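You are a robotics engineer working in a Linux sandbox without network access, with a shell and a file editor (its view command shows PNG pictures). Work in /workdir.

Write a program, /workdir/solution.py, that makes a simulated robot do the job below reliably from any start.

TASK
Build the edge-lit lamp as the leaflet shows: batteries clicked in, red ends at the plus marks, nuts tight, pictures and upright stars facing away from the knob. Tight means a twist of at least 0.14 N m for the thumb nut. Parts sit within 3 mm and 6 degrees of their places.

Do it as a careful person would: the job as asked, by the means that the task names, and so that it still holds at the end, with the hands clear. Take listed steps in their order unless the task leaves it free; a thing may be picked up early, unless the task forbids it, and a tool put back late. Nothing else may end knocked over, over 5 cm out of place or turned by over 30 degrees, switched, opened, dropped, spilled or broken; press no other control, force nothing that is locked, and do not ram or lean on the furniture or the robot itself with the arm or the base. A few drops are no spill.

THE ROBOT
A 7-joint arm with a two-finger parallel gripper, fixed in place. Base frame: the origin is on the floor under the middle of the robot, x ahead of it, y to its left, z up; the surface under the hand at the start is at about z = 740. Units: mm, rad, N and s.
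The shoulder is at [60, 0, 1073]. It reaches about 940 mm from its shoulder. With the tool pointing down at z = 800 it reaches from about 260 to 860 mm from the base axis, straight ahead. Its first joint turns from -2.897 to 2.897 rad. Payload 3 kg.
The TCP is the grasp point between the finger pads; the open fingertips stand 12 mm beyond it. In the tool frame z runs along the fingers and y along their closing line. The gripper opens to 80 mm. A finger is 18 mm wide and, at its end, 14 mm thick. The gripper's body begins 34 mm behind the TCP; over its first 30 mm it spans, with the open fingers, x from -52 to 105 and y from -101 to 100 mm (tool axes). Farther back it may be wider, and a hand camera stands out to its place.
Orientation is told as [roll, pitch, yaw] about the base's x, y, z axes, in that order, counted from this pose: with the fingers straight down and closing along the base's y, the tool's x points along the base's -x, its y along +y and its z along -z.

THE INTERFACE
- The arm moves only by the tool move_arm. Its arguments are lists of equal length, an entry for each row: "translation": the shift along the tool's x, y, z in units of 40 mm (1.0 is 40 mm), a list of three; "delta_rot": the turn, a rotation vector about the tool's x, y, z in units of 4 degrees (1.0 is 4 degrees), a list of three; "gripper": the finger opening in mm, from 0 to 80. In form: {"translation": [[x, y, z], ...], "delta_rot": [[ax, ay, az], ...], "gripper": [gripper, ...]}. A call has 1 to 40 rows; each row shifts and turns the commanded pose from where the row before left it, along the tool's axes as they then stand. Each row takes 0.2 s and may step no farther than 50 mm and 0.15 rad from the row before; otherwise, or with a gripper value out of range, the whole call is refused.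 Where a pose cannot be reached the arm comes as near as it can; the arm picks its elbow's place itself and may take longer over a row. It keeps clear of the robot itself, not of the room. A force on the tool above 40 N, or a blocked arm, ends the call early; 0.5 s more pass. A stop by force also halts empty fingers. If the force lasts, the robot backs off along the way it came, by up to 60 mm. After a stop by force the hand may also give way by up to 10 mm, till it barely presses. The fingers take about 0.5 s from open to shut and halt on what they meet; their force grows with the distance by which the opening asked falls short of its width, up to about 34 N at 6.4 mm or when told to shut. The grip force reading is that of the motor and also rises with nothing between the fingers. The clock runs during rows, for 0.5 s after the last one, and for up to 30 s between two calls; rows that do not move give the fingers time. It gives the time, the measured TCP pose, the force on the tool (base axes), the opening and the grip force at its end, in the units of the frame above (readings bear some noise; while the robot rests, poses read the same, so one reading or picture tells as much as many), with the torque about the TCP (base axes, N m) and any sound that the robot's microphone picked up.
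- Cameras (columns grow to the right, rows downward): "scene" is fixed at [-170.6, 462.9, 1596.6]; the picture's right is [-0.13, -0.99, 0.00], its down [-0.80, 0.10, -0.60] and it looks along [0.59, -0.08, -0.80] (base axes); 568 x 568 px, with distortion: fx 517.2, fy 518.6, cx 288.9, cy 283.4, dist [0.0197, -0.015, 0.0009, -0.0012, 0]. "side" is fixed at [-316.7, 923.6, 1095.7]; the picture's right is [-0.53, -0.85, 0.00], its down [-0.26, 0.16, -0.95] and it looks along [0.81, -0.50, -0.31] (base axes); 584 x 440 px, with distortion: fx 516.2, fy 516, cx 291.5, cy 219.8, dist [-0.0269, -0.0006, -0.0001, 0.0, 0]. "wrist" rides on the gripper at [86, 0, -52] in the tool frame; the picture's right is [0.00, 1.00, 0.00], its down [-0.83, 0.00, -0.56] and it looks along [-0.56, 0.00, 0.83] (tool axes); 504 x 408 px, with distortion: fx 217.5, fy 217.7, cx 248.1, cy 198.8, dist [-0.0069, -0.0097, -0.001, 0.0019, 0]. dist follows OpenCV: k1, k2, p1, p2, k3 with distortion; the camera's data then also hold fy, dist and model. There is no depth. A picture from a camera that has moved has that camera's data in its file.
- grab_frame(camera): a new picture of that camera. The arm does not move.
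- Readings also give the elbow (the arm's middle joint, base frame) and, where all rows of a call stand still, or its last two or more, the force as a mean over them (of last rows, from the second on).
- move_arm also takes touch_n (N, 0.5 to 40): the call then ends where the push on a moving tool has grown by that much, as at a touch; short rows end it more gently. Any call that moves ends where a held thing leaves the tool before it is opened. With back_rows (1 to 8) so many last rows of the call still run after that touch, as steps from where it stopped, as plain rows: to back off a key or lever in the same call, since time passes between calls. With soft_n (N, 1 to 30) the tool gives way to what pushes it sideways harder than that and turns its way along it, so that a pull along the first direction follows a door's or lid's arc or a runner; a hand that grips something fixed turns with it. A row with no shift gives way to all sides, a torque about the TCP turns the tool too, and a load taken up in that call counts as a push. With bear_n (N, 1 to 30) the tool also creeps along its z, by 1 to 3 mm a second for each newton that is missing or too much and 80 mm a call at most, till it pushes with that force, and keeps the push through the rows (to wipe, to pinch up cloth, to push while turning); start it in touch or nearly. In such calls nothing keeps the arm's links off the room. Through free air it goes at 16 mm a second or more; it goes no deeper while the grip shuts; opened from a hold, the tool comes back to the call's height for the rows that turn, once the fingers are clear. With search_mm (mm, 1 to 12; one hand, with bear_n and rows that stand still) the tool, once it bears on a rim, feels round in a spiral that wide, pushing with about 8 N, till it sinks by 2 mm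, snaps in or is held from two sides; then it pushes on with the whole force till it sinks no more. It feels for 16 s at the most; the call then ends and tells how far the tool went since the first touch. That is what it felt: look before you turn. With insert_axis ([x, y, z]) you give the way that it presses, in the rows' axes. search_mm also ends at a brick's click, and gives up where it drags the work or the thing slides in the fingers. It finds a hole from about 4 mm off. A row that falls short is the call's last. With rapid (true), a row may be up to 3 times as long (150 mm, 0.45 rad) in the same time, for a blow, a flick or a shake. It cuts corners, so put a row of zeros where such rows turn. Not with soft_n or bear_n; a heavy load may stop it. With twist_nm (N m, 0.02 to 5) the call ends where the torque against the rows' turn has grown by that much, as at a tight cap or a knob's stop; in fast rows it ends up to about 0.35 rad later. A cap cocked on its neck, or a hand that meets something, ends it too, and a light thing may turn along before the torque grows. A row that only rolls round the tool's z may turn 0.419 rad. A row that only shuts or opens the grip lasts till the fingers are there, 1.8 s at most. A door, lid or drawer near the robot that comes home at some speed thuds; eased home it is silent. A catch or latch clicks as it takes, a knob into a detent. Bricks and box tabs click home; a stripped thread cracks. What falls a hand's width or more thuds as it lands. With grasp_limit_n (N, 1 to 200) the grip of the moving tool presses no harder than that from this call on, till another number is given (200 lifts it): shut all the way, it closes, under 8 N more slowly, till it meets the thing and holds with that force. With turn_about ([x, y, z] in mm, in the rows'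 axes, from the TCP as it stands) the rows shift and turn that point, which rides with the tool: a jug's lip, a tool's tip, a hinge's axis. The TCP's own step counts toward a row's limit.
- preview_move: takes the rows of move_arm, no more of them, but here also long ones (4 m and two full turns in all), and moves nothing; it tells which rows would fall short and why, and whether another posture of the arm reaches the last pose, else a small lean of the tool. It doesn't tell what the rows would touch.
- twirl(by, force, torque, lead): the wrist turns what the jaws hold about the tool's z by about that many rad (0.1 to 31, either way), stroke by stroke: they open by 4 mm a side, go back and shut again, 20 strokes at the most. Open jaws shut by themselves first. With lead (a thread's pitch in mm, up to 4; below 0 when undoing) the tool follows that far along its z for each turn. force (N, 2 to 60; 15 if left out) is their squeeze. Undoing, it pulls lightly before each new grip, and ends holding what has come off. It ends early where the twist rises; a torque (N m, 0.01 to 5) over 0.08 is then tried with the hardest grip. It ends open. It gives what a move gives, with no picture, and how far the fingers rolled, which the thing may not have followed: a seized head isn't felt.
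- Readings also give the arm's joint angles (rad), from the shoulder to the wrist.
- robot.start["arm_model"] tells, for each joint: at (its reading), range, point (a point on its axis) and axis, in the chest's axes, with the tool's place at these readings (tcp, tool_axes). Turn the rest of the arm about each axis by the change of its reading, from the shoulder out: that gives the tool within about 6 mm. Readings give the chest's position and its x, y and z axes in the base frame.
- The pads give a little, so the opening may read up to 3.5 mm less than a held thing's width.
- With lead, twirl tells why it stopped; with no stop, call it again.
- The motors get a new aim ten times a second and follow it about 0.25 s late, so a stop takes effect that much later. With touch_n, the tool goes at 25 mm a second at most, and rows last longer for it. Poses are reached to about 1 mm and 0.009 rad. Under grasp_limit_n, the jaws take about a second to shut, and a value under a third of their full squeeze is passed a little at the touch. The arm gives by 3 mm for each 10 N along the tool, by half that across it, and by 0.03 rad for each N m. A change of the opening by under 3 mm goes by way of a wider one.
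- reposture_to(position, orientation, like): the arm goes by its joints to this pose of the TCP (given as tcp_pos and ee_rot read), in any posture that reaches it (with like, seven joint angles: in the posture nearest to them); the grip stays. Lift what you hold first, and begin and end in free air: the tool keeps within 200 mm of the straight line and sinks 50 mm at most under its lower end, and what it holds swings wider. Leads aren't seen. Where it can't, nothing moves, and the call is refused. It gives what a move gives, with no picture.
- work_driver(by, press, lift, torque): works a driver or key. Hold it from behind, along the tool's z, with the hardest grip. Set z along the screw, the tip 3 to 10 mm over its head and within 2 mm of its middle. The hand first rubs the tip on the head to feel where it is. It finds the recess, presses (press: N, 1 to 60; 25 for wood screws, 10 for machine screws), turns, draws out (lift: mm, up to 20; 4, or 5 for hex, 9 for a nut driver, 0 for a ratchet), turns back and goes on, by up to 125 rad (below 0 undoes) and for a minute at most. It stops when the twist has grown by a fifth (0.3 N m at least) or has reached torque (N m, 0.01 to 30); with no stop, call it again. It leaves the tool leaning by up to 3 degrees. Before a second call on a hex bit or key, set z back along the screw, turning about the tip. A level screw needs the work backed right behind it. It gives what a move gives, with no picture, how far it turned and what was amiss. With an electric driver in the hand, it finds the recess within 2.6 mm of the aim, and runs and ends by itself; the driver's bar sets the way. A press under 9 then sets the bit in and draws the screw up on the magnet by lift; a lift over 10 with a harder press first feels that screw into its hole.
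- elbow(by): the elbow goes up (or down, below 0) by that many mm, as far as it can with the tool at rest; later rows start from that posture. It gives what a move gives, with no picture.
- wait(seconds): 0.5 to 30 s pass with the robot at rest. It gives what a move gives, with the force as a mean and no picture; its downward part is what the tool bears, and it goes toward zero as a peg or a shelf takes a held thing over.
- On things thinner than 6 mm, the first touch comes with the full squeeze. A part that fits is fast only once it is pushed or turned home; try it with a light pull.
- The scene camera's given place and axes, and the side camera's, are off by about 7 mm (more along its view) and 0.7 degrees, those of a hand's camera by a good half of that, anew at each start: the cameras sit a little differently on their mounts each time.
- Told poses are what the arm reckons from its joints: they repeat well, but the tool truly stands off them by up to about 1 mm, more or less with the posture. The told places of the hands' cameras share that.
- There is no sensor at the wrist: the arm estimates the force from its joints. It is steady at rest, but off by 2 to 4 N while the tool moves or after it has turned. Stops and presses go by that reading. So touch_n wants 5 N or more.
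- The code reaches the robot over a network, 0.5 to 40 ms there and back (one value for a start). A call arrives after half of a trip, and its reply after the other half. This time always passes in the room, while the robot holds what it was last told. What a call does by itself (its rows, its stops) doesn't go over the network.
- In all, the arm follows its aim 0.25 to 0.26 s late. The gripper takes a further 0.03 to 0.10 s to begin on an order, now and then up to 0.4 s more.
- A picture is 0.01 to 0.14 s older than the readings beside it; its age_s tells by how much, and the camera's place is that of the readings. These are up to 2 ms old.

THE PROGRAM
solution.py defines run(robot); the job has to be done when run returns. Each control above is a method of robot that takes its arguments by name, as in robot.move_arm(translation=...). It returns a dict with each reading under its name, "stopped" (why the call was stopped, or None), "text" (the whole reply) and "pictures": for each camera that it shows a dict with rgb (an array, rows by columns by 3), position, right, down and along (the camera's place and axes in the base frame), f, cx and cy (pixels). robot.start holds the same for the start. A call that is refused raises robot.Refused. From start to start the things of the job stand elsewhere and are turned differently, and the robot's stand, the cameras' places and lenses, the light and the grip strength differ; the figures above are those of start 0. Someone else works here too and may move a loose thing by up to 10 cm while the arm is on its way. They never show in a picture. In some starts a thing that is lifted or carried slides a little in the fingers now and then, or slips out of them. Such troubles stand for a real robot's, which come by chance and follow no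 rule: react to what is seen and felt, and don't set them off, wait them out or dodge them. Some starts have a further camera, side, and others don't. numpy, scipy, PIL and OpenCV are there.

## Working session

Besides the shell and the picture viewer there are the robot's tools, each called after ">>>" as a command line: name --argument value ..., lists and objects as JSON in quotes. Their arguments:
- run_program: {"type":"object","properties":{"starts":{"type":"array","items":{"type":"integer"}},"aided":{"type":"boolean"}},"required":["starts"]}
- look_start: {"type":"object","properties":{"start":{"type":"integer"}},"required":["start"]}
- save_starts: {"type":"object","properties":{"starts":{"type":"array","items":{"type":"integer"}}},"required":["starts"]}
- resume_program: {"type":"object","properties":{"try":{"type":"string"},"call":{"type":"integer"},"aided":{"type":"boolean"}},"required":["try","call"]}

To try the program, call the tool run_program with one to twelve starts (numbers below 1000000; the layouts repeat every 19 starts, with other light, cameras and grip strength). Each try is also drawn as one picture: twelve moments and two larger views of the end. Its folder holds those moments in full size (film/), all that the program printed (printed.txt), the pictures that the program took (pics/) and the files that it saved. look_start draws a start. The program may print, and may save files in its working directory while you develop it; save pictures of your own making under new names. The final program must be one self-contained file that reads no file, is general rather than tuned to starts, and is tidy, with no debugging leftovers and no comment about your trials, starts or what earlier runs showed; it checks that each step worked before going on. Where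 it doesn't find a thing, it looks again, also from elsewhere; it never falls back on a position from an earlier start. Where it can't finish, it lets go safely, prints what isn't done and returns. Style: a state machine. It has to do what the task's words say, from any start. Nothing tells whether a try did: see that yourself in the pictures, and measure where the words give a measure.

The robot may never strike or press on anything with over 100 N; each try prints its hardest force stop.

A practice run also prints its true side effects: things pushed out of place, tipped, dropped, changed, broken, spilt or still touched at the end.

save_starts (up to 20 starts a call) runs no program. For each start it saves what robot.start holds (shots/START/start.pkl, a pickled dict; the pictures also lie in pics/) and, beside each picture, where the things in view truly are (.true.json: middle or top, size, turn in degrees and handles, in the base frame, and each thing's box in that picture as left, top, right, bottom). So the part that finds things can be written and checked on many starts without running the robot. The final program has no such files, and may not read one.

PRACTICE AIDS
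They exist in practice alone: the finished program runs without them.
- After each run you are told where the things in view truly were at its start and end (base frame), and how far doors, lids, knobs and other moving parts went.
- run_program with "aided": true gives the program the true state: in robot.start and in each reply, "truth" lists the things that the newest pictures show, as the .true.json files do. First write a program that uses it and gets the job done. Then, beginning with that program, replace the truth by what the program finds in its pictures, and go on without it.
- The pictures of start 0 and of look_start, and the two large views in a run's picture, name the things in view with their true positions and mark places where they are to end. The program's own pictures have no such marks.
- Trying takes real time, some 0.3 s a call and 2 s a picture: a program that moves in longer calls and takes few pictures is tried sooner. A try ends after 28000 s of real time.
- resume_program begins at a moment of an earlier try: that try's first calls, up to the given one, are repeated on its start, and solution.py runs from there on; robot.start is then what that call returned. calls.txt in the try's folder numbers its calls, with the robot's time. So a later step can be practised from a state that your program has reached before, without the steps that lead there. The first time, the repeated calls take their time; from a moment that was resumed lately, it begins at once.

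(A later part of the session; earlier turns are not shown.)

View /workdir/start0/pics/000_scene.png

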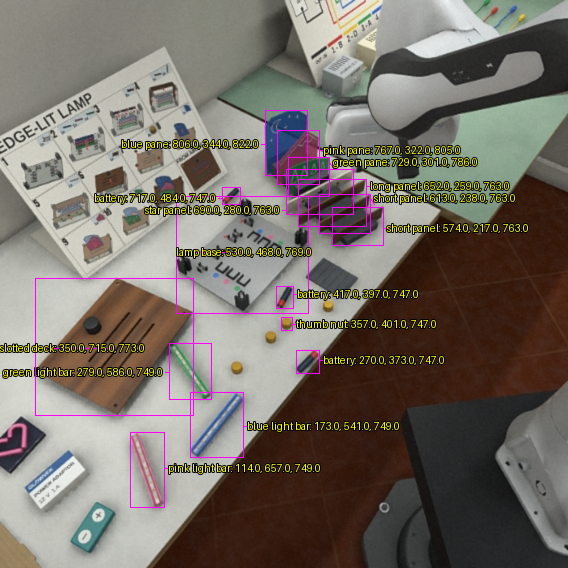

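View /workdir/pics/a.png

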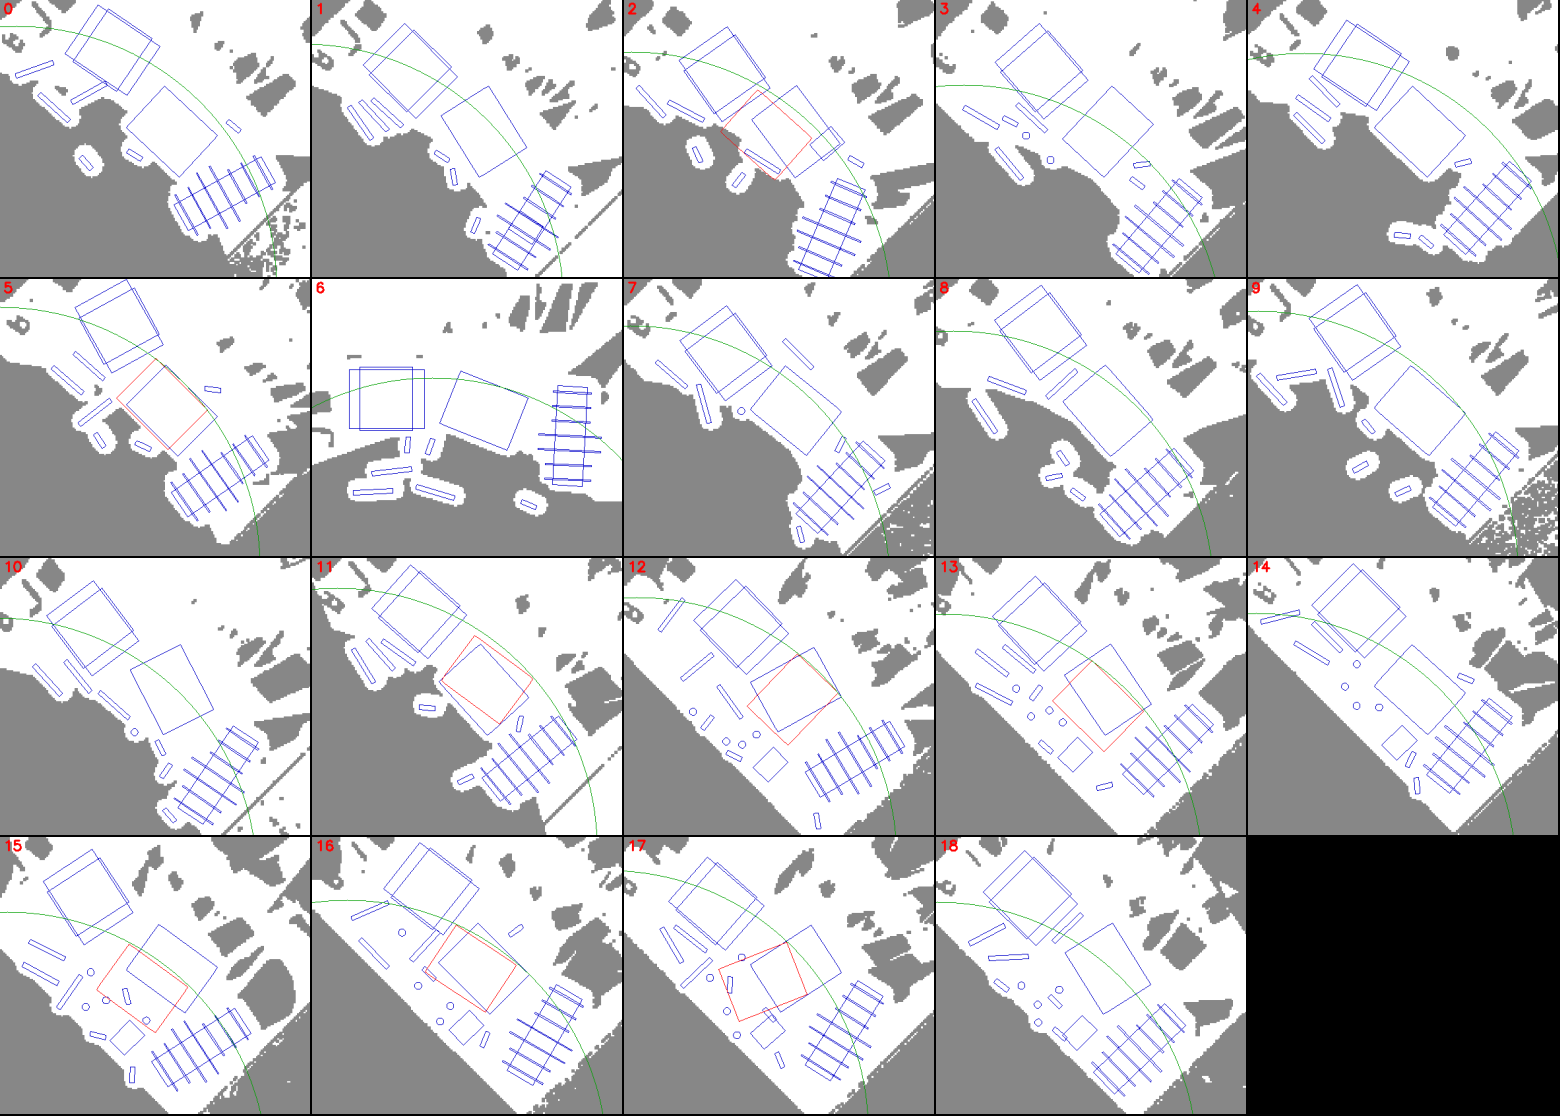

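>>> run_program --starts '[19,20,21,22,23,24,25,26,27,28,29,30]'

```text
start 19: the program ran to its end; ended at 585 s after 288 calls; force stops 0; side effects: none; picture: runs/012_start19/film.png
truly, at the start (base frame, mm): lamp base middle [530.0, 468.0, 769.0], turned -43.0 degrees; green light bar middle [279.0, 586.0, 749.0], turned -151.0 degrees; pink light bar middle [114.0, 657.0, 749.0], turned 20.0 degrees; blue light bar middle [173.0, 541.0, 749.0], turned -42.0 degrees; short panel middle [574.0, 217.0, 763.0], turned -61.0 degrees; short panel middle [613.0, 238.0, 763.0], turned -61.0 degrees; long panel middle [652.0, 259.0, 763.0], turned -61.0 degrees; star panel middle [690.0, 280.0, 763.0], turned -61.0 degrees; green pane middle [729.0, 301.0, 786.0], turned -61.0 degrees; pink pane middle [767.0, 322.0, 805.0], turned -61.0 degrees; blue pane middle [806.0, 344.0, 822.0], turned -61.0 degrees; slotted deck middle [350.0, 715.0, 773.0], turned -34.0 degrees; battery middle [417.0, 397.0, 747.0], turned 148.0 degrees; battery middle [270.0, 373.0, 747.0], turned -49.0 degrees; battery middle [717.0, 484.0, 747.0], turned 140.0 degrees; thumb nut middle [357.0, 401.0, 747.0], turned 145.0 degrees
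truly, at the end (base frame, mm): lamp base middle [529.0, 466.0, 769.0], turned -43.0 degrees; green light bar middle [502.0, 436.0, 760.0], turned -43.0 degrees; pink light bar middle [521.0, 457.0, 760.0], turned -43.0 degrees; blue light bar middle [540.0, 477.0, 760.0], turned 137.0 degrees; short panel middle [455.0, 536.0, 768.0], turned 47.0 degrees; short panel middle [604.0, 396.0, 768.0], turned 46.0 degrees; long panel middle [583.0, 522.0, 768.0], turned -43.0 degrees; star panel middle [278.0, 549.0, 757.0], turned 0.0 degrees; green pane middle [729.0, 301.0, 786.0], turned -61.0 degrees; pink pane middle [767.0, 322.0, 805.0], turned -61.0 degrees; blue pane middle [806.0, 344.0, 822.0], turned -61.0 degrees; slotted deck middle [350.0, 715.0, 773.0], turned -34.0 degrees; battery middle [520.0, 541.0, 762.0], turned -44.0 degrees; battery middle [562.0, 501.0, 762.0], turned -43.0 degrees; battery middle [603.0, 462.0, 762.0], turned -43.0 degrees; thumb nut middle [357.0, 401.0, 747.0], turned 145.0 degrees
FIT: the star panel did not go in
FIT: the star panel did not go in
FIT: the star panel did not go in
FIT: the star panel did not go in
FIT: the star panel did not go in
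FIT: the star panel did not go in
FIT: the star panel did not go in
FIT: the star panel did not go in
Not done: star panel, deck, nut, nut, nut, nut, blue pane, pink pane, green pane

start 20: the program ran to its end; ended at 921 s after 381 calls; force stops 0; side effects: none; picture: runs/012_start20/film.png
truly, at the start (base frame, mm): lamp base middle [606.0, 522.0, 769.0], turned -58.0 degrees; green light bar middle [273.0, 570.0, 749.0], turned -47.0 degrees; pink light bar middle [313.0, 579.0, 749.0], turned 138.0 degrees; blue light bar middle [232.0, 549.0, 749.0], turned -55.0 degrees; short panel middle [679.0, 143.0, 763.0], turned -33.0 degrees; short panel middle [703.0, 179.0, 763.0], turned -33.0 degrees; long panel middle [727.0, 216.0, 763.0], turned -33.0 degrees; star panel middle [751.0, 253.0, 763.0], turned -33.0 degrees; green pane middle [776.0, 290.0, 786.0], turned -33.0 degrees; pink pane middle [800.0, 326.0, 805.0], turned -33.0 degrees; blue pane middle [824.0, 363.0, 822.0], turned -33.0 degrees; slotted deck middle [383.0, 706.0, 773.0], turned -45.0 degrees; battery middle [479.0, 447.0, 747.0], turned -33.0 degrees; battery middle [581.0, 238.0, 747.0], turned 68.0 degrees; battery middle [515.0, 385.0, 747.0], turned 100.0 degrees; thumb nut middle [395.0, 498.0, 747.0], turned -98.0 degrees
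truly, at the end (base frame, mm): lamp base middle [538.0, 498.0, 769.0], turned -42.0 degrees; green light bar middle [511.0, 468.0, 760.0], turned -42.0 degrees; pink light bar middle [530.0, 488.0, 760.0], turned -42.0 degrees; blue light bar middle [548.0, 510.0, 760.0], turned 138.0 degrees; short panel middle [462.0, 567.0, 768.0], turned 48.0 degrees; short panel middle [613.0, 429.0, 768.0], turned 48.0 degrees; long panel middle [590.0, 555.0, 768.0], turned -42.0 degrees; star panel middle [486.0, 441.0, 768.0], turned -43.0 degrees; green pane middle [776.0, 290.0, 786.0], turned -33.0 degrees; pink pane middle [800.0, 326.0, 805.0], turned -33.0 degrees; blue pane middle [824.0, 363.0, 822.0], turned -33.0 degrees; slotted deck middle [538.0, 498.0, 799.0], turned -42.0 degrees; battery middle [528.0, 572.0, 762.0], turned -43.0 degrees; battery middle [612.0, 495.0, 762.0], turned -42.0 degrees; battery middle [570.0, 534.0, 762.0], turned -42.0 degrees; thumb nut middle [676.0, 347.0, 747.0], turned -142.0 degrees
TIGHTEN: the nut did not get tight
FIT: the nut did not go in
FIT: the nut did not go in
FIT: the nut did not go in
FIT: the nut did not go in
FIT: the nut did not go in
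FIT: the nut did not go in
FIT: the nut did not go in
Not done: nut, nut, nut, nut, blue pane, pink pane, green pane

start 21: the program ran to its end; ended at 381 s after 244 calls; force stops 0; side effects: none; picture: runs/012_start21/film.png
truly, at the start (base frame, mm): lamp base middle [558.0, 546.0, 769.0], turned -53.0 degrees; green light bar middle [119.0, 637.0, 749.0], turned 132.0 degrees; pink light bar middle [225.0, 608.0, 749.0], turned -28.0 degrees; blue light bar middle [457.0, 456.0, 749.0], turned -32.0 degrees; short panel middle [614.0, 128.0, 763.0], turned -23.0 degrees; short panel middle [632.0, 168.0, 763.0], turned -23.0 degrees; long panel middle [649.0, 209.0, 763.0], turned -23.0 degrees; star panel middle [667.0, 249.0, 763.0], turned -23.0 degrees; green pane middle [684.0, 289.0, 786.0], turned -23.0 degrees; pink pane middle [702.0, 330.0, 805.0], turned -23.0 degrees; blue pane middle [719.0, 370.0, 822.0], turned -23.0 degrees; slotted deck middle [342.0, 720.0, 773.0], turned -55.0 degrees; battery middle [740.0, 455.0, 747.0], turned 150.0 degrees; battery middle [260.0, 476.0, 747.0], turned -66.0 degrees; battery middle [385.0, 399.0, 747.0], turned -128.0 degrees; thumb nut middle [368.0, 446.0, 747.0], turned -64.0 degrees
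truly, at the end (base frame, mm): lamp base middle [511.0, 526.0, 769.0], turned -43.0 degrees; green light bar middle [484.0, 496.0, 760.0], turned -43.0 degrees; pink light bar middle [503.0, 517.0, 760.0], turned 137.0 degrees; blue light bar middle [522.0, 537.0, 760.0], turned 137.0 degrees; short panel middle [614.0, 128.0, 763.0], turned -23.0 degrees; short panel middle [632.0, 168.0, 763.0], turned -23.0 degrees; long panel middle [649.0, 209.0, 763.0], turned -23.0 degrees; star panel middle [667.0, 249.0, 763.0], turned -23.0 degrees; green pane middle [684.0, 289.0, 786.0], turned -23.0 degrees; pink pane middle [702.0, 330.0, 805.0], turned -23.0 degrees; blue pane middle [719.0, 370.0, 822.0], turned -23.0 degrees; slotted deck middle [342.0, 720.0, 773.0], turned -55.0 degrees; battery middle [740.0, 455.0, 747.0], turned 150.0 degrees; battery middle [544.0, 562.0, 762.0], turned -43.0 degrees; battery middle [502.0, 600.0, 762.0], turned -43.0 degrees; thumb nut middle [368.0, 446.0, 747.0], turned -64.0 degrees
PICK: the battery is not where it was
CHOOSE: the battery can't be reached
CHOOSE: the battery can't be reached
CHOOSE: the battery can't be reached
CHOOSE: the battery can't be reached
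CHOOSE: the battery can't be reached
CHOOSE: the battery can't be reached
CHOOSE: the battery can't be reached
CHOOSE: the battery can't be reached
Not done: battery, long panel, left panel, right panel, star panel, deck, nut, nut, nut, nut, blue pane, pink pane, green pane

start 22: the program crashed; ended at 556 s after 328 calls; force stops 0; side effects: lamp deck is still touched; picture: runs/012_start22/film.png
truly, at the start (base frame, mm): lamp base middle [495.0, 646.0, 769.0], turned 47.0 degrees; green light bar middle [264.0, 688.0, 749.0], turned 136.0 degrees; pink light bar middle [111.0, 689.0, 749.0], turned 150.0 degrees; blue light bar middle [196.0, 549.0, 749.0], turned -50.0 degrees; short panel middle [565.0, 260.0, 763.0], turned -40.0 degrees; short panel middle [593.0, 294.0, 763.0], turned -40.0 degrees; long panel middle [621.0, 327.0, 763.0], turned -40.0 degrees; star panel middle [650.0, 361.0, 763.0], turned -40.0 degrees; green pane middle [678.0, 395.0, 786.0], turned -40.0 degrees; pink pane middle [706.0, 428.0, 805.0], turned -40.0 degrees; blue pane middle [735.0, 462.0, 822.0], turned -40.0 degrees; slotted deck middle [294.0, 829.0, 773.0], turned -49.0 degrees; battery middle [199.0, 677.0, 747.0], turned -27.0 degrees; battery middle [584.0, 490.0, 747.0], turned 145.0 degrees; battery middle [598.0, 546.0, 747.0], turned -175.0 degrees; thumb nut middle [251.0, 634.0, 747.0], turned 52.0 degrees
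truly, at the end (base frame, mm): lamp base middle [386.0, 567.0, 769.0], turned 47.0 degrees; green light bar middle [415.0, 540.0, 760.0], turned 47.0 degrees; pink light bar middle [395.0, 559.0, 760.0], turned 47.0 degrees; blue light bar middle [375.0, 577.0, 760.0], turned -133.0 degrees; short panel middle [317.0, 492.0, 768.0], turned 137.0 degrees; short panel middle [456.0, 641.0, 768.0], turned 137.0 degrees; long panel middle [330.0, 619.0, 768.0], turned 47.0 degrees; star panel middle [442.0, 515.0, 768.0], turned 47.0 degrees; green pane middle [678.0, 395.0, 786.0], turned -40.0 degrees; pink pane middle [706.0, 428.0, 805.0], turned -40.0 degrees; blue pane middle [735.0, 462.0, 822.0], turned -40.0 degrees; slotted deck middle [262.0, 788.0, 1092.0], turned -48.0 degrees; battery middle [311.0, 557.0, 762.0], turned 47.0 degrees; battery middle [350.0, 599.0, 762.0], turned 47.0 degrees; battery middle [389.0, 641.0, 762.0], turned 47.0 degrees; thumb nut middle [251.0, 634.0, 747.0], turned 52.0 degrees
FIT: it found no way there; nothing moved
FIT: it found no way there; nothing moved
FIT: it found no way there; nothing moved
FIT: it found no way there; nothing moved
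FIT: it found no way there; nothing moved
FIT: it found no way there; nothing moved
FIT: it found no way there; nothing moved
FIT: it found no way there; nothing moved
Not done: deck, nut, nut, nut, nut, blue pane, pink pane, green pane
Traceback (most recent call last):
  File "solution.py", line 1761, in run
    job.run()
    ~~~~~~~^^
  File "solution.py", line 1543, in run
    state = getattr(self, state.name.lower())()
  File "solution.py", line 1704, in give_up
    self.hand.put_down(self.floor.parking(self.hand.held)[0])
                       ~~~~~~~~~~~~~~~~~~~~~~~~~~~~~~~~~~^^^
IndexError: list index out of range

start 23: the program ran to its end; ended at 1312 s after 401 calls; force stops 0; side effects: none; picture: runs/012_start23/film.png
truly, at the start (base frame, mm): lamp base middle [409.0, 551.0, 769.0], turned 137.0 degrees; green light bar middle [86.0, 622.0, 749.0], turned -35.0 degrees; pink light bar middle [120.0, 673.0, 749.0], turned -45.0 degrees; blue light bar middle [74.0, 562.0, 749.0], turned -45.0 degrees; short panel middle [526.0, 222.0, 763.0], turned -42.0 degrees; short panel middle [555.0, 255.0, 763.0], turned -42.0 degrees; long panel middle [585.0, 287.0, 763.0], turned -42.0 degrees; star panel middle [614.0, 320.0, 763.0], turned -42.0 degrees; green pane middle [644.0, 352.0, 786.0], turned -42.0 degrees; pink pane middle [674.0, 385.0, 805.0], turned -42.0 degrees; blue pane middle [703.0, 418.0, 822.0], turned -42.0 degrees; slotted deck middle [232.0, 752.0, 773.0], turned -34.0 degrees; battery middle [540.0, 456.0, 747.0], turned -167.0 degrees; battery middle [428.0, 217.0, 747.0], turned 140.0 degrees; battery middle [356.0, 236.0, 747.0], turned 173.0 degrees; thumb nut middle [212.0, 556.0, 747.0], turned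 -163.0 degrees
truly, at the end (base frame, mm): lamp base middle [410.0, 555.0, 769.0], turned 134.0 degrees; green light bar middle [439.0, 583.0, 760.0], turned -46.0 degrees; pink light bar middle [419.0, 563.0, 760.0], turned -45.0 degrees; blue light bar middle [399.0, 544.0, 760.0], turned 134.0 degrees; short panel middle [482.0, 482.0, 768.0], turned -136.0 degrees; short panel middle [340.0, 628.0, 768.0], turned -136.0 degrees; long panel middle [356.0, 501.0, 768.0], turned -46.0 degrees; star panel middle [466.0, 609.0, 768.0], turned 134.0 degrees; green pane middle [644.0, 352.0, 786.0], turned -42.0 degrees; pink pane middle [290.0, 441.0, 799.0], turned 0.0 degrees; blue pane middle [398.0, 543.0, 839.0], turned 134.0 degrees; slotted deck middle [411.0, 555.0, 798.0], turned 134.0 degrees; battery middle [337.0, 562.0, 762.0], turned 134.0 degrees; battery middle [377.0, 521.0, 762.0], turned 134.0 degrees; battery middle [416.0, 480.0, 762.0], turned 134.0 degrees; thumb nut middle [538.0, 535.0, 797.0], turned -6.0 degrees
FIT: the lamp is not where it was
FIT: the lamp is not where it was
FIT: the lamp is not where it was
FIT: the lamp is not where it was
FIT: it found no way there; nothing moved
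FIT: it found no way there; nothing moved
FIT: it found no way there; nothing moved
FIT: it found no way there; nothing moved
FIT: it found no way there; nothing moved
FIT: it found no way there; nothing moved
FIT: it found no way there; nothing moved
FIT: it found no way there; nothing moved
Not done: pink pane, green pane

start 24: the program ran to its end; ended at 305 s after 194 calls; force stops 0; side effects: none; picture: runs/012_start24/film.png
truly, at the start (base frame, mm): lamp base middle [580.0, 474.0, 769.0], turned -45.0 degrees; green light bar middle [264.0, 566.0, 749.0], turned -41.0 degrees; pink light bar middle [347.0, 469.0, 749.0], turned 38.0 degrees; blue light bar middle [329.0, 609.0, 749.0], turned 139.0 degrees; short panel middle [618.0, 199.0, 763.0], turned -55.0 degrees; short panel middle [654.0, 224.0, 763.0], turned -55.0 degrees; long panel middle [690.0, 249.0, 763.0], turned -55.0 degrees; star panel middle [726.0, 275.0, 763.0], turned -55.0 degrees; green pane middle [761.0, 300.0, 786.0], turned -55.0 degrees; pink pane middle [797.0, 326.0, 805.0], turned -55.0 degrees; blue pane middle [833.0, 351.0, 822.0], turned -55.0 degrees; slotted deck middle [420.0, 730.0, 773.0], turned -61.0 degrees; battery middle [493.0, 366.0, 747.0], turned 154.0 degrees; battery middle [704.0, 538.0, 747.0], turned 174.0 degrees; battery middle [361.0, 384.0, 747.0], turned -56.0 degrees; thumb nut middle [239.0, 503.0, 747.0], turned 108.0 degrees
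truly, at the end (base frame, mm): lamp base middle [550.0, 483.0, 769.0], turned -44.0 degrees; green light bar middle [522.0, 455.0, 760.0], turned 135.0 degrees; pink light bar middle [542.0, 475.0, 760.0], turned -45.0 degrees; blue light bar middle [561.0, 495.0, 760.0], turned 135.0 degrees; short panel middle [618.0, 199.0, 763.0], turned -55.0 degrees; short panel middle [654.0, 224.0, 763.0], turned -55.0 degrees; long panel middle [690.0, 249.0, 763.0], turned -55.0 degrees; star panel middle [726.0, 275.0, 763.0], turned -55.0 degrees; green pane middle [761.0, 300.0, 786.0], turned -55.0 degrees; pink pane middle [797.0, 326.0, 805.0], turned -55.0 degrees; blue pane middle [833.0, 351.0, 822.0], turned -55.0 degrees; slotted deck middle [420.0, 730.0, 773.0], turned -61.0 degrees; battery middle [584.0, 518.0, 762.0], turned -45.0 degrees; battery middle [389.0, 418.0, 747.0], turned 0.0 degrees; battery middle [543.0, 558.0, 762.0], turned -45.0 degrees; thumb nut middle [239.0, 503.0, 747.0], turned 108.0 degrees
FIT: it found no way there; nothing moved
FIT: it found no way there; nothing moved
FIT: it found no way there; nothing moved
FIT: it found no way there; nothing moved
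FIT: it found no way there; nothing moved
FIT: it found no way there; nothing moved
FIT: it found no way there; nothing moved
FIT: it found no way there; nothing moved
Not done: battery, long panel, left panel, right panel, star panel, deck, nut, nut, nut, nut, blue pane, pink pane, green pane

start 25: the program ran to its end; ended at 317 s after 164 calls; force stops 0; side effects: none; picture: runs/012_start25/film.png
truly, at the start (base frame, mm): lamp base middle [216.0, 688.0, 769.0], turned -22.0 degrees; green light bar middle [-63.0, 503.0, 749.0], turned 6.0 degrees; pink light bar middle [68.0, 440.0, 749.0], turned -17.0 degrees; blue light bar middle [-120.0, 442.0, 749.0], turned -178.0 degrees; short panel middle [469.0, 480.0, 763.0], turned -3.0 degrees; short panel middle [472.0, 524.0, 763.0], turned -3.0 degrees; long panel middle [474.0, 568.0, 763.0], turned -3.0 degrees; star panel middle [476.0, 612.0, 763.0], turned -3.0 degrees; green pane middle [479.0, 656.0, 786.0], turned -3.0 degrees; pink pane middle [481.0, 699.0, 805.0], turned -3.0 degrees; blue pane middle [484.0, 743.0, 822.0], turned -3.0 degrees; slotted deck middle [-79.0, 723.0, 773.0], turned 0.0 degrees; battery middle [352.0, 403.0, 747.0], turned 158.0 degrees; battery middle [-15.0, 584.0, 747.0], turned -96.0 degrees; battery middle [53.0, 579.0, 747.0], turned -108.0 degrees; thumb nut middle [156.0, 414.0, 747.0], turned -15.0 degrees
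truly, at the end (base frame, mm): lamp base middle [194.0, 662.0, 769.0], turned 0.0 degrees; green light bar middle [25.0, 513.0, 749.0], turned 0.0 degrees; pink light bar middle [194.0, 650.0, 761.0], turned -180.0 degrees; blue light bar middle [193.0, 679.0, 760.0], turned -180.0 degrees; short panel middle [469.0, 480.0, 763.0], turned -3.0 degrees; short panel middle [472.0, 524.0, 763.0], turned -3.0 degrees; long panel middle [474.0, 568.0, 763.0], turned -3.0 degrees; star panel middle [476.0, 612.0, 763.0], turned -3.0 degrees; green pane middle [479.0, 656.0, 786.0], turned -3.0 degrees; pink pane middle [481.0, 699.0, 805.0], turned -3.0 degrees; blue pane middle [484.0, 743.0, 822.0], turned -3.0 degrees; slotted deck middle [-79.0, 723.0, 773.0], turned 0.0 degrees; battery middle [352.0, 403.0, 747.0], turned 158.0 degrees; battery middle [-15.0, 584.0, 747.0], turned -96.0 degrees; battery middle [53.0, 579.0, 747.0], turned -108.0 degrees; thumb nut middle [156.0, 414.0, 747.0], turned -15.0 degrees
FIT: the green bar did not go in
FIT: the green bar did not go in
FIT: the green bar did not go in
FIT: the green bar did not go in
FIT: the green bar did not go in
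FIT: the green bar did not go in
FIT: the green bar did not go in
FIT: the green bar did not go in
Not done: green bar, battery, battery, battery, long panel, left panel, right panel, star panel, deck, nut, nut, nut, nut, blue pane, pink pane, green pane

start 26: the program ran to its end; ended at 209 s after 162 calls; force stops 0; side effects: none; picture: runs/012_start26/film.png
truly, at the start (base frame, mm): lamp base middle [561.0, 531.0, 769.0], turned 141.0 degrees; green light bar middle [184.0, 641.0, 749.0], turned 139.0 degrees; pink light bar middle [568.0, 702.0, 749.0], turned 135.0 degrees; blue light bar middle [282.0, 552.0, 749.0], turned -75.0 degrees; short panel middle [606.0, 203.0, 763.0], turned -43.0 degrees; short panel middle [636.0, 235.0, 763.0], turned -43.0 degrees; long panel middle [666.0, 267.0, 763.0], turned -43.0 degrees; star panel middle [696.0, 299.0, 763.0], turned -43.0 degrees; green pane middle [726.0, 331.0, 786.0], turned -43.0 degrees; pink pane middle [756.0, 363.0, 805.0], turned -43.0 degrees; blue pane middle [786.0, 395.0, 822.0], turned -43.0 degrees; slotted deck middle [349.0, 705.0, 773.0], turned -53.0 degrees; battery middle [575.0, 156.0, 747.0], turned -76.0 degrees; battery middle [822.0, 293.0, 747.0], turned -153.0 degrees; battery middle [696.0, 428.0, 747.0], turned -118.0 degrees; thumb nut middle [364.0, 448.0, 747.0], turned -110.0 degrees
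truly, at the end (base frame, mm): lamp base middle [509.0, 503.0, 769.0], turned 143.0 degrees; green light bar middle [184.0, 641.0, 749.0], turned 139.0 degrees; pink light bar middle [568.0, 702.0, 749.0], turned 135.0 degrees; blue light bar middle [282.0, 552.0, 749.0], turned -75.0 degrees; short panel middle [606.0, 203.0, 763.0], turned -43.0 degrees; short panel middle [636.0, 235.0, 763.0], turned -43.0 degrees; long panel middle [666.0, 267.0, 763.0], turned -43.0 degrees; star panel middle [696.0, 299.0, 763.0], turned -43.0 degrees; green pane middle [726.0, 331.0, 786.0], turned -43.0 degrees; pink pane middle [756.0, 363.0, 805.0], turned -43.0 degrees; blue pane middle [786.0, 395.0, 822.0], turned -43.0 degrees; slotted deck middle [349.0, 705.0, 773.0], turned -53.0 degrees; battery middle [575.0, 156.0, 747.0], turned -76.0 degrees; battery middle [822.0, 293.0, 747.0], turned -153.0 degrees; battery middle [696.0, 428.0, 747.0], turned -118.0 degrees; thumb nut middle [364.0, 448.0, 747.0], turned -110.0 degrees
CHOOSE: the pink bar can't be reached
CHOOSE: the pink bar can't be reached
CHOOSE: the pink bar can't be reached
CHOOSE: the pink bar can't be reached
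CHOOSE: the pink bar can't be reached
CHOOSE: the pink bar can't be reached
CHOOSE: the pink bar can't be reached
CHOOSE: the pink bar can't be reached
Not done: pink bar, blue bar, green bar, battery, battery, battery, long panel, left panel, right panel, star panel, deck, nut, nut, nut, nut, blue pane, pink pane, green pane

start 27: the program ran to its end; ended at 408 s after 268 calls; force stops 0; side effects: none; picture: runs/012_start27/film.png
truly, at the start (base frame, mm): lamp base middle [528.0, 546.0, 769.0], turned -49.0 degrees; green light bar middle [222.0, 622.0, 749.0], turned -20.0 degrees; pink light bar middle [388.0, 627.0, 749.0], turned -137.0 degrees; blue light bar middle [155.0, 529.0, 749.0], turned -56.0 degrees; short panel middle [549.0, 209.0, 763.0], turned -48.0 degrees; short panel middle [581.0, 239.0, 763.0], turned -48.0 degrees; long panel middle [614.0, 268.0, 763.0], turned -48.0 degrees; star panel middle [646.0, 298.0, 763.0], turned -48.0 degrees; green pane middle [679.0, 328.0, 786.0], turned -48.0 degrees; pink pane middle [711.0, 357.0, 805.0], turned -48.0 degrees; blue pane middle [744.0, 387.0, 822.0], turned -48.0 degrees; slotted deck middle [324.0, 782.0, 773.0], turned -53.0 degrees; battery middle [365.0, 345.0, 747.0], turned -168.0 degrees; battery middle [437.0, 292.0, 752.0], turned 144.0 degrees; battery middle [392.0, 402.0, 747.0], turned 124.0 degrees; thumb nut middle [351.0, 472.0, 747.0], turned -116.0 degrees
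truly, at the end (base frame, mm): lamp base middle [495.0, 544.0, 769.0], turned -41.0 degrees; green light bar middle [468.0, 514.0, 760.0], turned 139.0 degrees; pink light bar middle [487.0, 535.0, 760.0], turned 139.0 degrees; blue light bar middle [505.0, 555.0, 760.0], turned -41.0 degrees; short panel middle [549.0, 209.0, 763.0], turned -48.0 degrees; short panel middle [581.0, 239.0, 763.0], turned -48.0 degrees; long panel middle [614.0, 268.0, 763.0], turned -48.0 degrees; star panel middle [646.0, 298.0, 763.0], turned -48.0 degrees; green pane middle [679.0, 328.0, 786.0], turned -48.0 degrees; pink pane middle [711.0, 357.0, 805.0], turned -48.0 degrees; blue pane middle [744.0, 387.0, 822.0], turned -48.0 degrees; slotted deck middle [324.0, 782.0, 773.0], turned -53.0 degrees; battery middle [526.0, 581.0, 762.0], turned -41.0 degrees; battery middle [437.0, 292.0, 752.0], turned 144.0 degrees; battery middle [483.0, 618.0, 762.0], turned -41.0 degrees; thumb nut middle [351.0, 472.0, 747.0], turned -116.0 degrees
PICK: the blue bar is not where it was
CHOOSE: the battery can't be reached
CHOOSE: the battery can't be reached
SURVEY: a place is out of reach
CHOOSE: the battery can't be reached
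CHOOSE: the battery can't be reached
CHOOSE: the battery can't be reached
SURVEY: a place is out of reach
CHOOSE: the battery can't be reached
Not done: battery, long panel, left panel, right panel, star panel, deck, nut, nut, nut, nut, blue pane, pink pane, green pane

start 28: the program ran to its end; ended at 840 s after 341 calls; force stops 0; side effects: none; picture: runs/012_start28/film.png
truly, at the start (base frame, mm): lamp base middle [549.0, 487.0, 769.0], turned -41.0 degrees; green light bar middle [295.0, 557.0, 749.0], turned -72.0 degrees; pink light bar middle [100.0, 552.0, 749.0], turned 133.0 degrees; blue light bar middle [175.0, 596.0, 749.0], turned -171.0 degrees; short panel middle [633.0, 179.0, 763.0], turned -40.0 degrees; short panel middle [661.0, 213.0, 763.0], turned -40.0 degrees; long panel middle [689.0, 246.0, 763.0], turned -40.0 degrees; star panel middle [718.0, 280.0, 763.0], turned -40.0 degrees; green pane middle [746.0, 314.0, 786.0], turned -40.0 degrees; pink pane middle [774.0, 347.0, 805.0], turned -40.0 degrees; blue pane middle [803.0, 381.0, 822.0], turned -40.0 degrees; slotted deck middle [352.0, 724.0, 773.0], turned -55.0 degrees; battery middle [393.0, 439.0, 747.0], turned 130.0 degrees; battery middle [498.0, 243.0, 747.0], turned 24.0 degrees; battery middle [369.0, 316.0, 747.0], turned -150.0 degrees; thumb nut middle [207.0, 455.0, 747.0], turned 24.0 degrees
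truly, at the end (base frame, mm): lamp base middle [518.0, 504.0, 769.0], turned -41.0 degrees; green light bar middle [492.0, 474.0, 760.0], turned 139.0 degrees; pink light bar middle [510.0, 495.0, 760.0], turned -41.0 degrees; blue light bar middle [529.0, 517.0, 760.0], turned 139.0 degrees; short panel middle [442.0, 572.0, 768.0], turned 49.0 degrees; short panel middle [595.0, 438.0, 768.0], turned 49.0 degrees; long panel middle [570.0, 562.0, 768.0], turned -41.0 degrees; star panel middle [468.0, 447.0, 768.0], turned -41.0 degrees; green pane middle [746.0, 314.0, 786.0], turned -40.0 degrees; pink pane middle [774.0, 347.0, 805.0], turned -40.0 degrees; blue pane middle [803.0, 381.0, 822.0], turned -40.0 degrees; slotted deck middle [518.0, 505.0, 799.0], turned -41.0 degrees; battery middle [549.0, 541.0, 762.0], turned -42.0 degrees; battery middle [592.0, 503.0, 762.0], turned -41.0 degrees; battery middle [507.0, 578.0, 762.0], turned -42.0 degrees; thumb nut middle [492.0, 631.0, 797.0], turned -35.0 degrees
TIGHTEN: the nut did not get tight
FIT: the nut did not go in
FIT: the nut did not go in
FIT: the nut did not go in
FIT: the nut did not go in
FIT: the nut did not go in
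FIT: the nut did not go in
FIT: the nut did not go in
Not done: nut, nut, nut, nut, blue pane, pink pane, green pane

start 29: the program ran to its end; ended at 661 s after 357 calls; force stops 0; side effects: none; picture: runs/012_start29/film.png
truly, at the start (base frame, mm): lamp base middle [590.0, 570.0, 769.0], turned -63.0 degrees; green light bar middle [305.0, 610.0, 749.0], turned -51.0 degrees; pink light bar middle [415.0, 523.0, 749.0], turned 139.0 degrees; blue light bar middle [213.0, 599.0, 749.0], turned 132.0 degrees; short panel middle [656.0, 202.0, 763.0], turned -34.0 degrees; short panel middle [681.0, 238.0, 763.0], turned -34.0 degrees; long panel middle [705.0, 274.0, 763.0], turned -34.0 degrees; star panel middle [730.0, 311.0, 763.0], turned -34.0 degrees; green pane middle [755.0, 347.0, 786.0], turned -34.0 degrees; pink pane middle [780.0, 383.0, 805.0], turned -34.0 degrees; blue pane middle [805.0, 419.0, 822.0], turned -34.0 degrees; slotted deck middle [350.0, 756.0, 773.0], turned -53.0 degrees; battery middle [555.0, 394.0, 747.0], turned 117.0 degrees; battery middle [572.0, 324.0, 747.0], turned 56.0 degrees; battery middle [583.0, 189.0, 747.0], turned 131.0 degrees; thumb nut middle [403.0, 444.0, 747.0], turned -82.0 degrees
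truly, at the end (base frame, mm): lamp base middle [512.0, 495.0, 769.0], turned -34.0 degrees; green light bar middle [493.0, 465.0, 765.0], turned 150.0 degrees; pink light bar middle [506.0, 485.0, 760.0], turned -34.0 degrees; blue light bar middle [521.0, 509.0, 760.0], turned -34.0 degrees; short panel middle [427.0, 551.0, 768.0], turned 56.0 degrees; short panel middle [598.0, 439.0, 768.0], turned 57.0 degrees; long panel middle [555.0, 558.0, 768.0], turned -34.0 degrees; star panel middle [294.0, 575.0, 757.0], turned 0.0 degrees; green pane middle [755.0, 347.0, 786.0], turned -34.0 degrees; pink pane middle [780.0, 383.0, 805.0], turned -34.0 degrees; blue pane middle [805.0, 419.0, 822.0], turned -34.0 degrees; slotted deck middle [350.0, 756.0, 773.0], turned -53.0 degrees; battery middle [491.0, 566.0, 762.0], turned -34.0 degrees; battery middle [586.0, 504.0, 762.0], turned -33.0 degrees; battery middle [538.0, 535.0, 762.0], turned -34.0 degrees; thumb nut middle [403.0, 444.0, 747.0], turned -82.0 degrees
PICK: the blue bar is not where it was
FIT: the star panel did not go in
FIT: the star panel did not go in
FIT: the star panel did not go in
FIT: the star panel did not go in
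FIT: the star panel did not go in
FIT: the star panel did not go in
FIT: the star panel did not go in
FIT: the star panel did not go in
Not done: star panel, deck, nut, nut, nut, nut, blue pane, pink pane, green pane

start 30: the program ran to its end; ended at 1031 s after 362 calls; force stops 1, the hardest at 40 N; side effects: none; picture: runs/012_start30/film.png
truly, at the start (base frame, mm): lamp base middle [503.0, 480.0, 769.0], turned -48.0 degrees; green light bar middle [190.0, 586.0, 749.0], turned -49.0 degrees; pink light bar middle [244.0, 593.0, 749.0], turned -36.0 degrees; blue light bar middle [138.0, 552.0, 749.0], turned -58.0 degrees; short panel middle [539.0, 187.0, 763.0], turned -51.0 degrees; short panel middle [573.0, 215.0, 763.0], turned -51.0 degrees; long panel middle [607.0, 243.0, 763.0], turned -51.0 degrees; star panel middle [641.0, 271.0, 763.0], turned -51.0 degrees; green pane middle [675.0, 299.0, 786.0], turned -51.0 degrees; pink pane middle [709.0, 327.0, 805.0], turned -51.0 degrees; blue pane middle [743.0, 354.0, 822.0], turned -51.0 degrees; slotted deck middle [307.0, 716.0, 773.0], turned -42.0 degrees; battery middle [448.0, 208.0, 747.0], turned 26.0 degrees; battery middle [331.0, 425.0, 747.0], turned -5.0 degrees; battery middle [611.0, 376.0, 747.0], turned 78.0 degrees; thumb nut middle [311.0, 525.0, 747.0], turned 171.0 degrees
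truly, at the end (base frame, mm): lamp base middle [473.0, 516.0, 769.0], turned -50.0 degrees; green light bar middle [442.0, 490.0, 760.0], turned 130.0 degrees; pink light bar middle [464.0, 508.0, 760.0], turned 130.0 degrees; blue light bar middle [485.0, 527.0, 760.0], turned 130.0 degrees; short panel middle [407.0, 593.0, 768.0], turned 40.0 degrees; short panel middle [539.0, 438.0, 768.0], turned 40.0 degrees; long panel middle [532.0, 566.0, 768.0], turned -50.0 degrees; star panel middle [414.0, 466.0, 768.0], turned -50.0 degrees; green pane middle [675.0, 299.0, 786.0], turned -51.0 degrees; pink pane middle [709.0, 327.0, 805.0], turned -51.0 degrees; blue pane middle [743.0, 354.0, 822.0], turned -51.0 degrees; slotted deck middle [473.0, 516.0, 799.0], turned -50.0 degrees; battery middle [472.0, 591.0, 762.0], turned -50.0 degrees; battery middle [509.0, 547.0, 762.0], turned -50.0 degrees; battery middle [546.0, 504.0, 762.0], turned -50.0 degrees; thumb nut middle [365.0, 406.0, 747.0], turned 168.0 degrees
TIGHTEN: the nut did not get tight
FIT: the nut did not go in
FIT: the nut did not go in
FIT: the nut did not go in
FIT: the nut did not go in
FIT: the nut did not go in
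FIT: the nut did not go in
FIT: a move was stopped in row 3: the force on the tool passed its limit at 40 N (the readings are from after the stop); the commanded pose is now the measured one
Not done: nut, nut, nut, blue pane, pink pane, green pane
```

```bash
cd /workdir; grep -h "twir\|RAW" runs/012_start23/log.txt runs/012_start30/log.txt runs/012_start28/log.txt runs/012_start20/log.txt | grep -v "snap" | cut -c1-420 | sed "s/{'by': 31.*lead': 0.8}//" | grep -v RAW; grep -h RAW runs/012_start23/log.txt | grep strokes | tail -2
```

```text
  282 t571.3 twir 0  [428.4, 427.0, 807.4] [0.0, 0.004, -1.492] F[2.3, -0.1, 3.0] T[0.17, 0.3, -0.17] g32.1/0.1 fingers rolled: 19.548 | strokes: 7
  283 t630.9 twir 0  [428.2, 426.7, 804.6] [0.0, 0.009, -1.518] F[2.0, 0.8, 3.6] T[0.15, 0.33, -0.07] g32.1/0.0 fingers rolled: 15.708 | strokes: 6
  284 t662.0 twir 0  [427.6, 426.4, 804.4] [0.0, 0.007, -0.744] F[1.4, 0.8, 3.0] T[0.08, 0.26, -0.18] g31.7/0.0 fingers rolled: 2.461 | strokes: 4 | stopped: the twist at the wrist rose to the torque asked for
  303 t753.0 twir 0  [280.6, 570.5, 808.1] [-0.002, 0.002, -1.149] F[1.3, 0.3, 2.5] T[0.14, 0.28, -0.14] g32.6/0.0 fingers rolled: 19.199 | strokes: 7
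  304 t813.2 twir 0  [279.9, 570.0, 807.0] [-0.005, 0.003, -1.168] F[1.3, -0.8, 2.5] T[0.17, 0.17, -0.04] g32.6/0.1 fingers rolled: 15.708 | strokes: 6
  305 t850.2 twir 0  [280.6, 569.9, 806.2] [0.004, 0.009, -0.114] F[1.4, 0.4, 1.1] T[-0.02, 0.22, -0.07] g33.0/0.0 fingers rolled: 5.114 | strokes: 4 | stopped: the twist at the wrist rose to the torque asked for
  324 t940.9 twir 0  [392.6, 683.7, 807.5] [0.0, 0.01, -0.981] F[1.7, -0.5, 1.8] T[0.25, 0.04, 0.1] g32.1/0.0 fingers rolled: 19.024 | strokes: 7
  325 t1000.4 twir 0  [392.7, 683.4, 806.2] [0.007, 0.01, -0.833] F[1.3, -0.4, 2.0] T[0.22, 0.17, -0.05] g32.1/0.1 fingers rolled: 15.533 | strokes: 6
  326 t1036.8 twir 0  [392.7, 683.1, 805.7] [0.011, -0.005, 0.498] F[0.2, -0.8, 0.5] T[0.23, -0.08, -0.01] g31.9/0.1 fingers rolled: 4.939 | strokes: 4 | stopped: the twist at the wrist rose to the torque asked for
  345 t1124.0 twir 0  [537.3, 536.0, 807.4] [0.001, 0.007, -1.253] F[-0.5, -0.3, 1.4] T[0.11, -0.2, 0.05] g32.1/0.0 fingers rolled: 16.406 | strokes: 6
  346 t1183.8 twir 0  [537.5, 535.2, 805.0] [0.009, 0.002, -1.274] F[1.2, 0.8, 1.6] T[0.05, 0.11, -0.07] g32.1/0.0 fingers rolled: 15.708 | strokes: 6
  347 t1231.4 twir 0  [537.9, 535.4, 804.5] [0.0, -0.017, 0.154] F[-0.5, 0.1, 0.5] T[0.01, -0.04, -0.02] g31.9/0.1 fingers rolled: 7.924 | strokes: 5 | stopped: the twist at the wrist rose to the torque asked for
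  267 t551.2 twir 0  [463.8, 645.7, 808.7] [-0.002, 0.005, -0.874] F[-1.1, 1.7, -0.3] T[-0.29, -0.13, -0.02] g33.1/0.0 fingers rolled: 15.708 | strokes: 6
  268 t610.8 twir 0  [463.7, 646.3, 807.5] [0.003, 0.005, -0.897] F[0.7, 0.6, 0.0] T[-0.16, -0.02, -0.02] g32.0/0.2 fingers rolled: 15.708 | strokes: 6
  269 t658.3 twir 0  [464.7, 645.8, 807.2] [0.007, 0.002, 0.11] F[0.6, -0.8, -0.2] T[0.27, 0.03, -0.02] g31.7/0.1 fingers rolled: 8.255 | strokes: 5 | stopped: the twist at the wrist rose to the torque asked for
  288 t744.6 twir 0  [599.3, 489.8, 807.8] [-0.004, -0.014, -1.225] F[0.8, 1.4, 2.9] T[-0.2, 0.17, -0.11] g32.0/0.1 fingers rolled: 16.057 | strokes: 6
  289 t804.1 twir 0  [599.4, 489.1, 805.7] [-0.004, -0.014, -1.252] F[0.5, 2.5, 1.3] T[-0.4, 0.16, -0.2] g32.0/0.0 fingers rolled: 15.708 | strokes: 6
  290 t865.4 twir 0  [598.6, 490.6, 804.7] [-0.002, -0.009, -1.26] F[1.5, 1.1, 0.3] T[-0.3, 0.18, -0.08] g32.6/0.1 fingers rolled: 15.708 | strokes: 6
  291 t928.0 twir 0  [598.7, 486.6, 804.9] [0.0, -0.016, -1.271] F[1.6, 2.1, 0.1] T[-0.3, 0.2, -0.13] g32.4/0.1 fingers rolled: 15.708 | strokes: 6
  268 t547.1 twir 0  [491.7, 630.8, 806.0] [0.007, -0.006, -0.906] F[-0.9, 0.5, -0.9] T[0.08, -0.11, -0.06] g32.5/0.1 fingers rolled: 19.024 | strokes: 7
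  269 t615.7 twir 0  [491.4, 630.8, 803.5] [0.004, -0.012, -0.911] F[0.3, 0.9, -1.8] T[-0.02, 0.12, 0.09] g32.5/0.0 fingers rolled: 18.85 | strokes: 7
  270 t675.0 twir 0  [491.7, 631.0, 803.5] [-0.002, -0.012, -0.913] F[-0.3, -0.1, -1.9] T[-0.01, -0.01, -0.09] g32.3/0.0 fingers rolled: 15.708 | strokes: 6
  271 t735.4 twir 0  [490.8, 631.4, 803.7] [-0.002, -0.009, -0.915] F[0.4, 0.1, -1.4] T[0.09, 0.09, -0.05] g32.1/0.0 fingers rolled: 15.708 | strokes: 6
  308 t605.4 twir 0  [514.6, 624.3, 807.3] [-0.007, 0.007, -0.925] F[2.0, -0.2, -2.1] T[-0.2, 0.19, -0.19] g32.0/0.1 fingers rolled: 20.071 | strokes: 7
  309 t675.2 twir 0  [514.8, 623.8, 804.7] [0.0, 0.021, -0.929] F[3.1, -0.6, -1.0] T[-0.16, 0.22, -0.09] g32.5/0.1 fingers rolled: 18.85 | strokes: 7
  310 t748.7 twir 0  [515.3, 624.3, 803.9] [0.011, -0.007, 0.876] F[0.4, 1.2, 0.3] T[-0.15, -0.01, 0.06] g33.0/0.1 fingers rolled: 14.957 | strokes: 7
  311 t813.2 twir 0  [514.3, 624.3, 803.9] [0.003, 0.011, -0.875] F[0.7, -1.0, -0.5] T[-0.09, 0.07, -0.19] g32.5/0.0 fingers rolled: 17.453 | strokes: 7
   RAW {'stopped': None, 't': 1183.8, 'contact_force': [1.2, 0.8, 1.6], 'mean force': [1.05, 0.71, 1.47], 'wrist_torque': [0.05, 0.11, -0.07], 'finger_gap': 32.1, 'grasp_force': 0.0, 'fingers rolled': 15.708, 'strokes': 6}
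   RAW {'stopped': 'the twist at the wrist rose to the torque asked for', 't': 1231.4, 'contact_force': [-0.5, 0.1, 0.5], 'mean force': [-0.58, -0.04, 0.17], 'wrist_torque': [0.01, -0.04, -0.02], 'finger_gap': 31.9, 'grasp_force': 0.1, 'fingers rolled': 7.924, 'strokes': 5}
```

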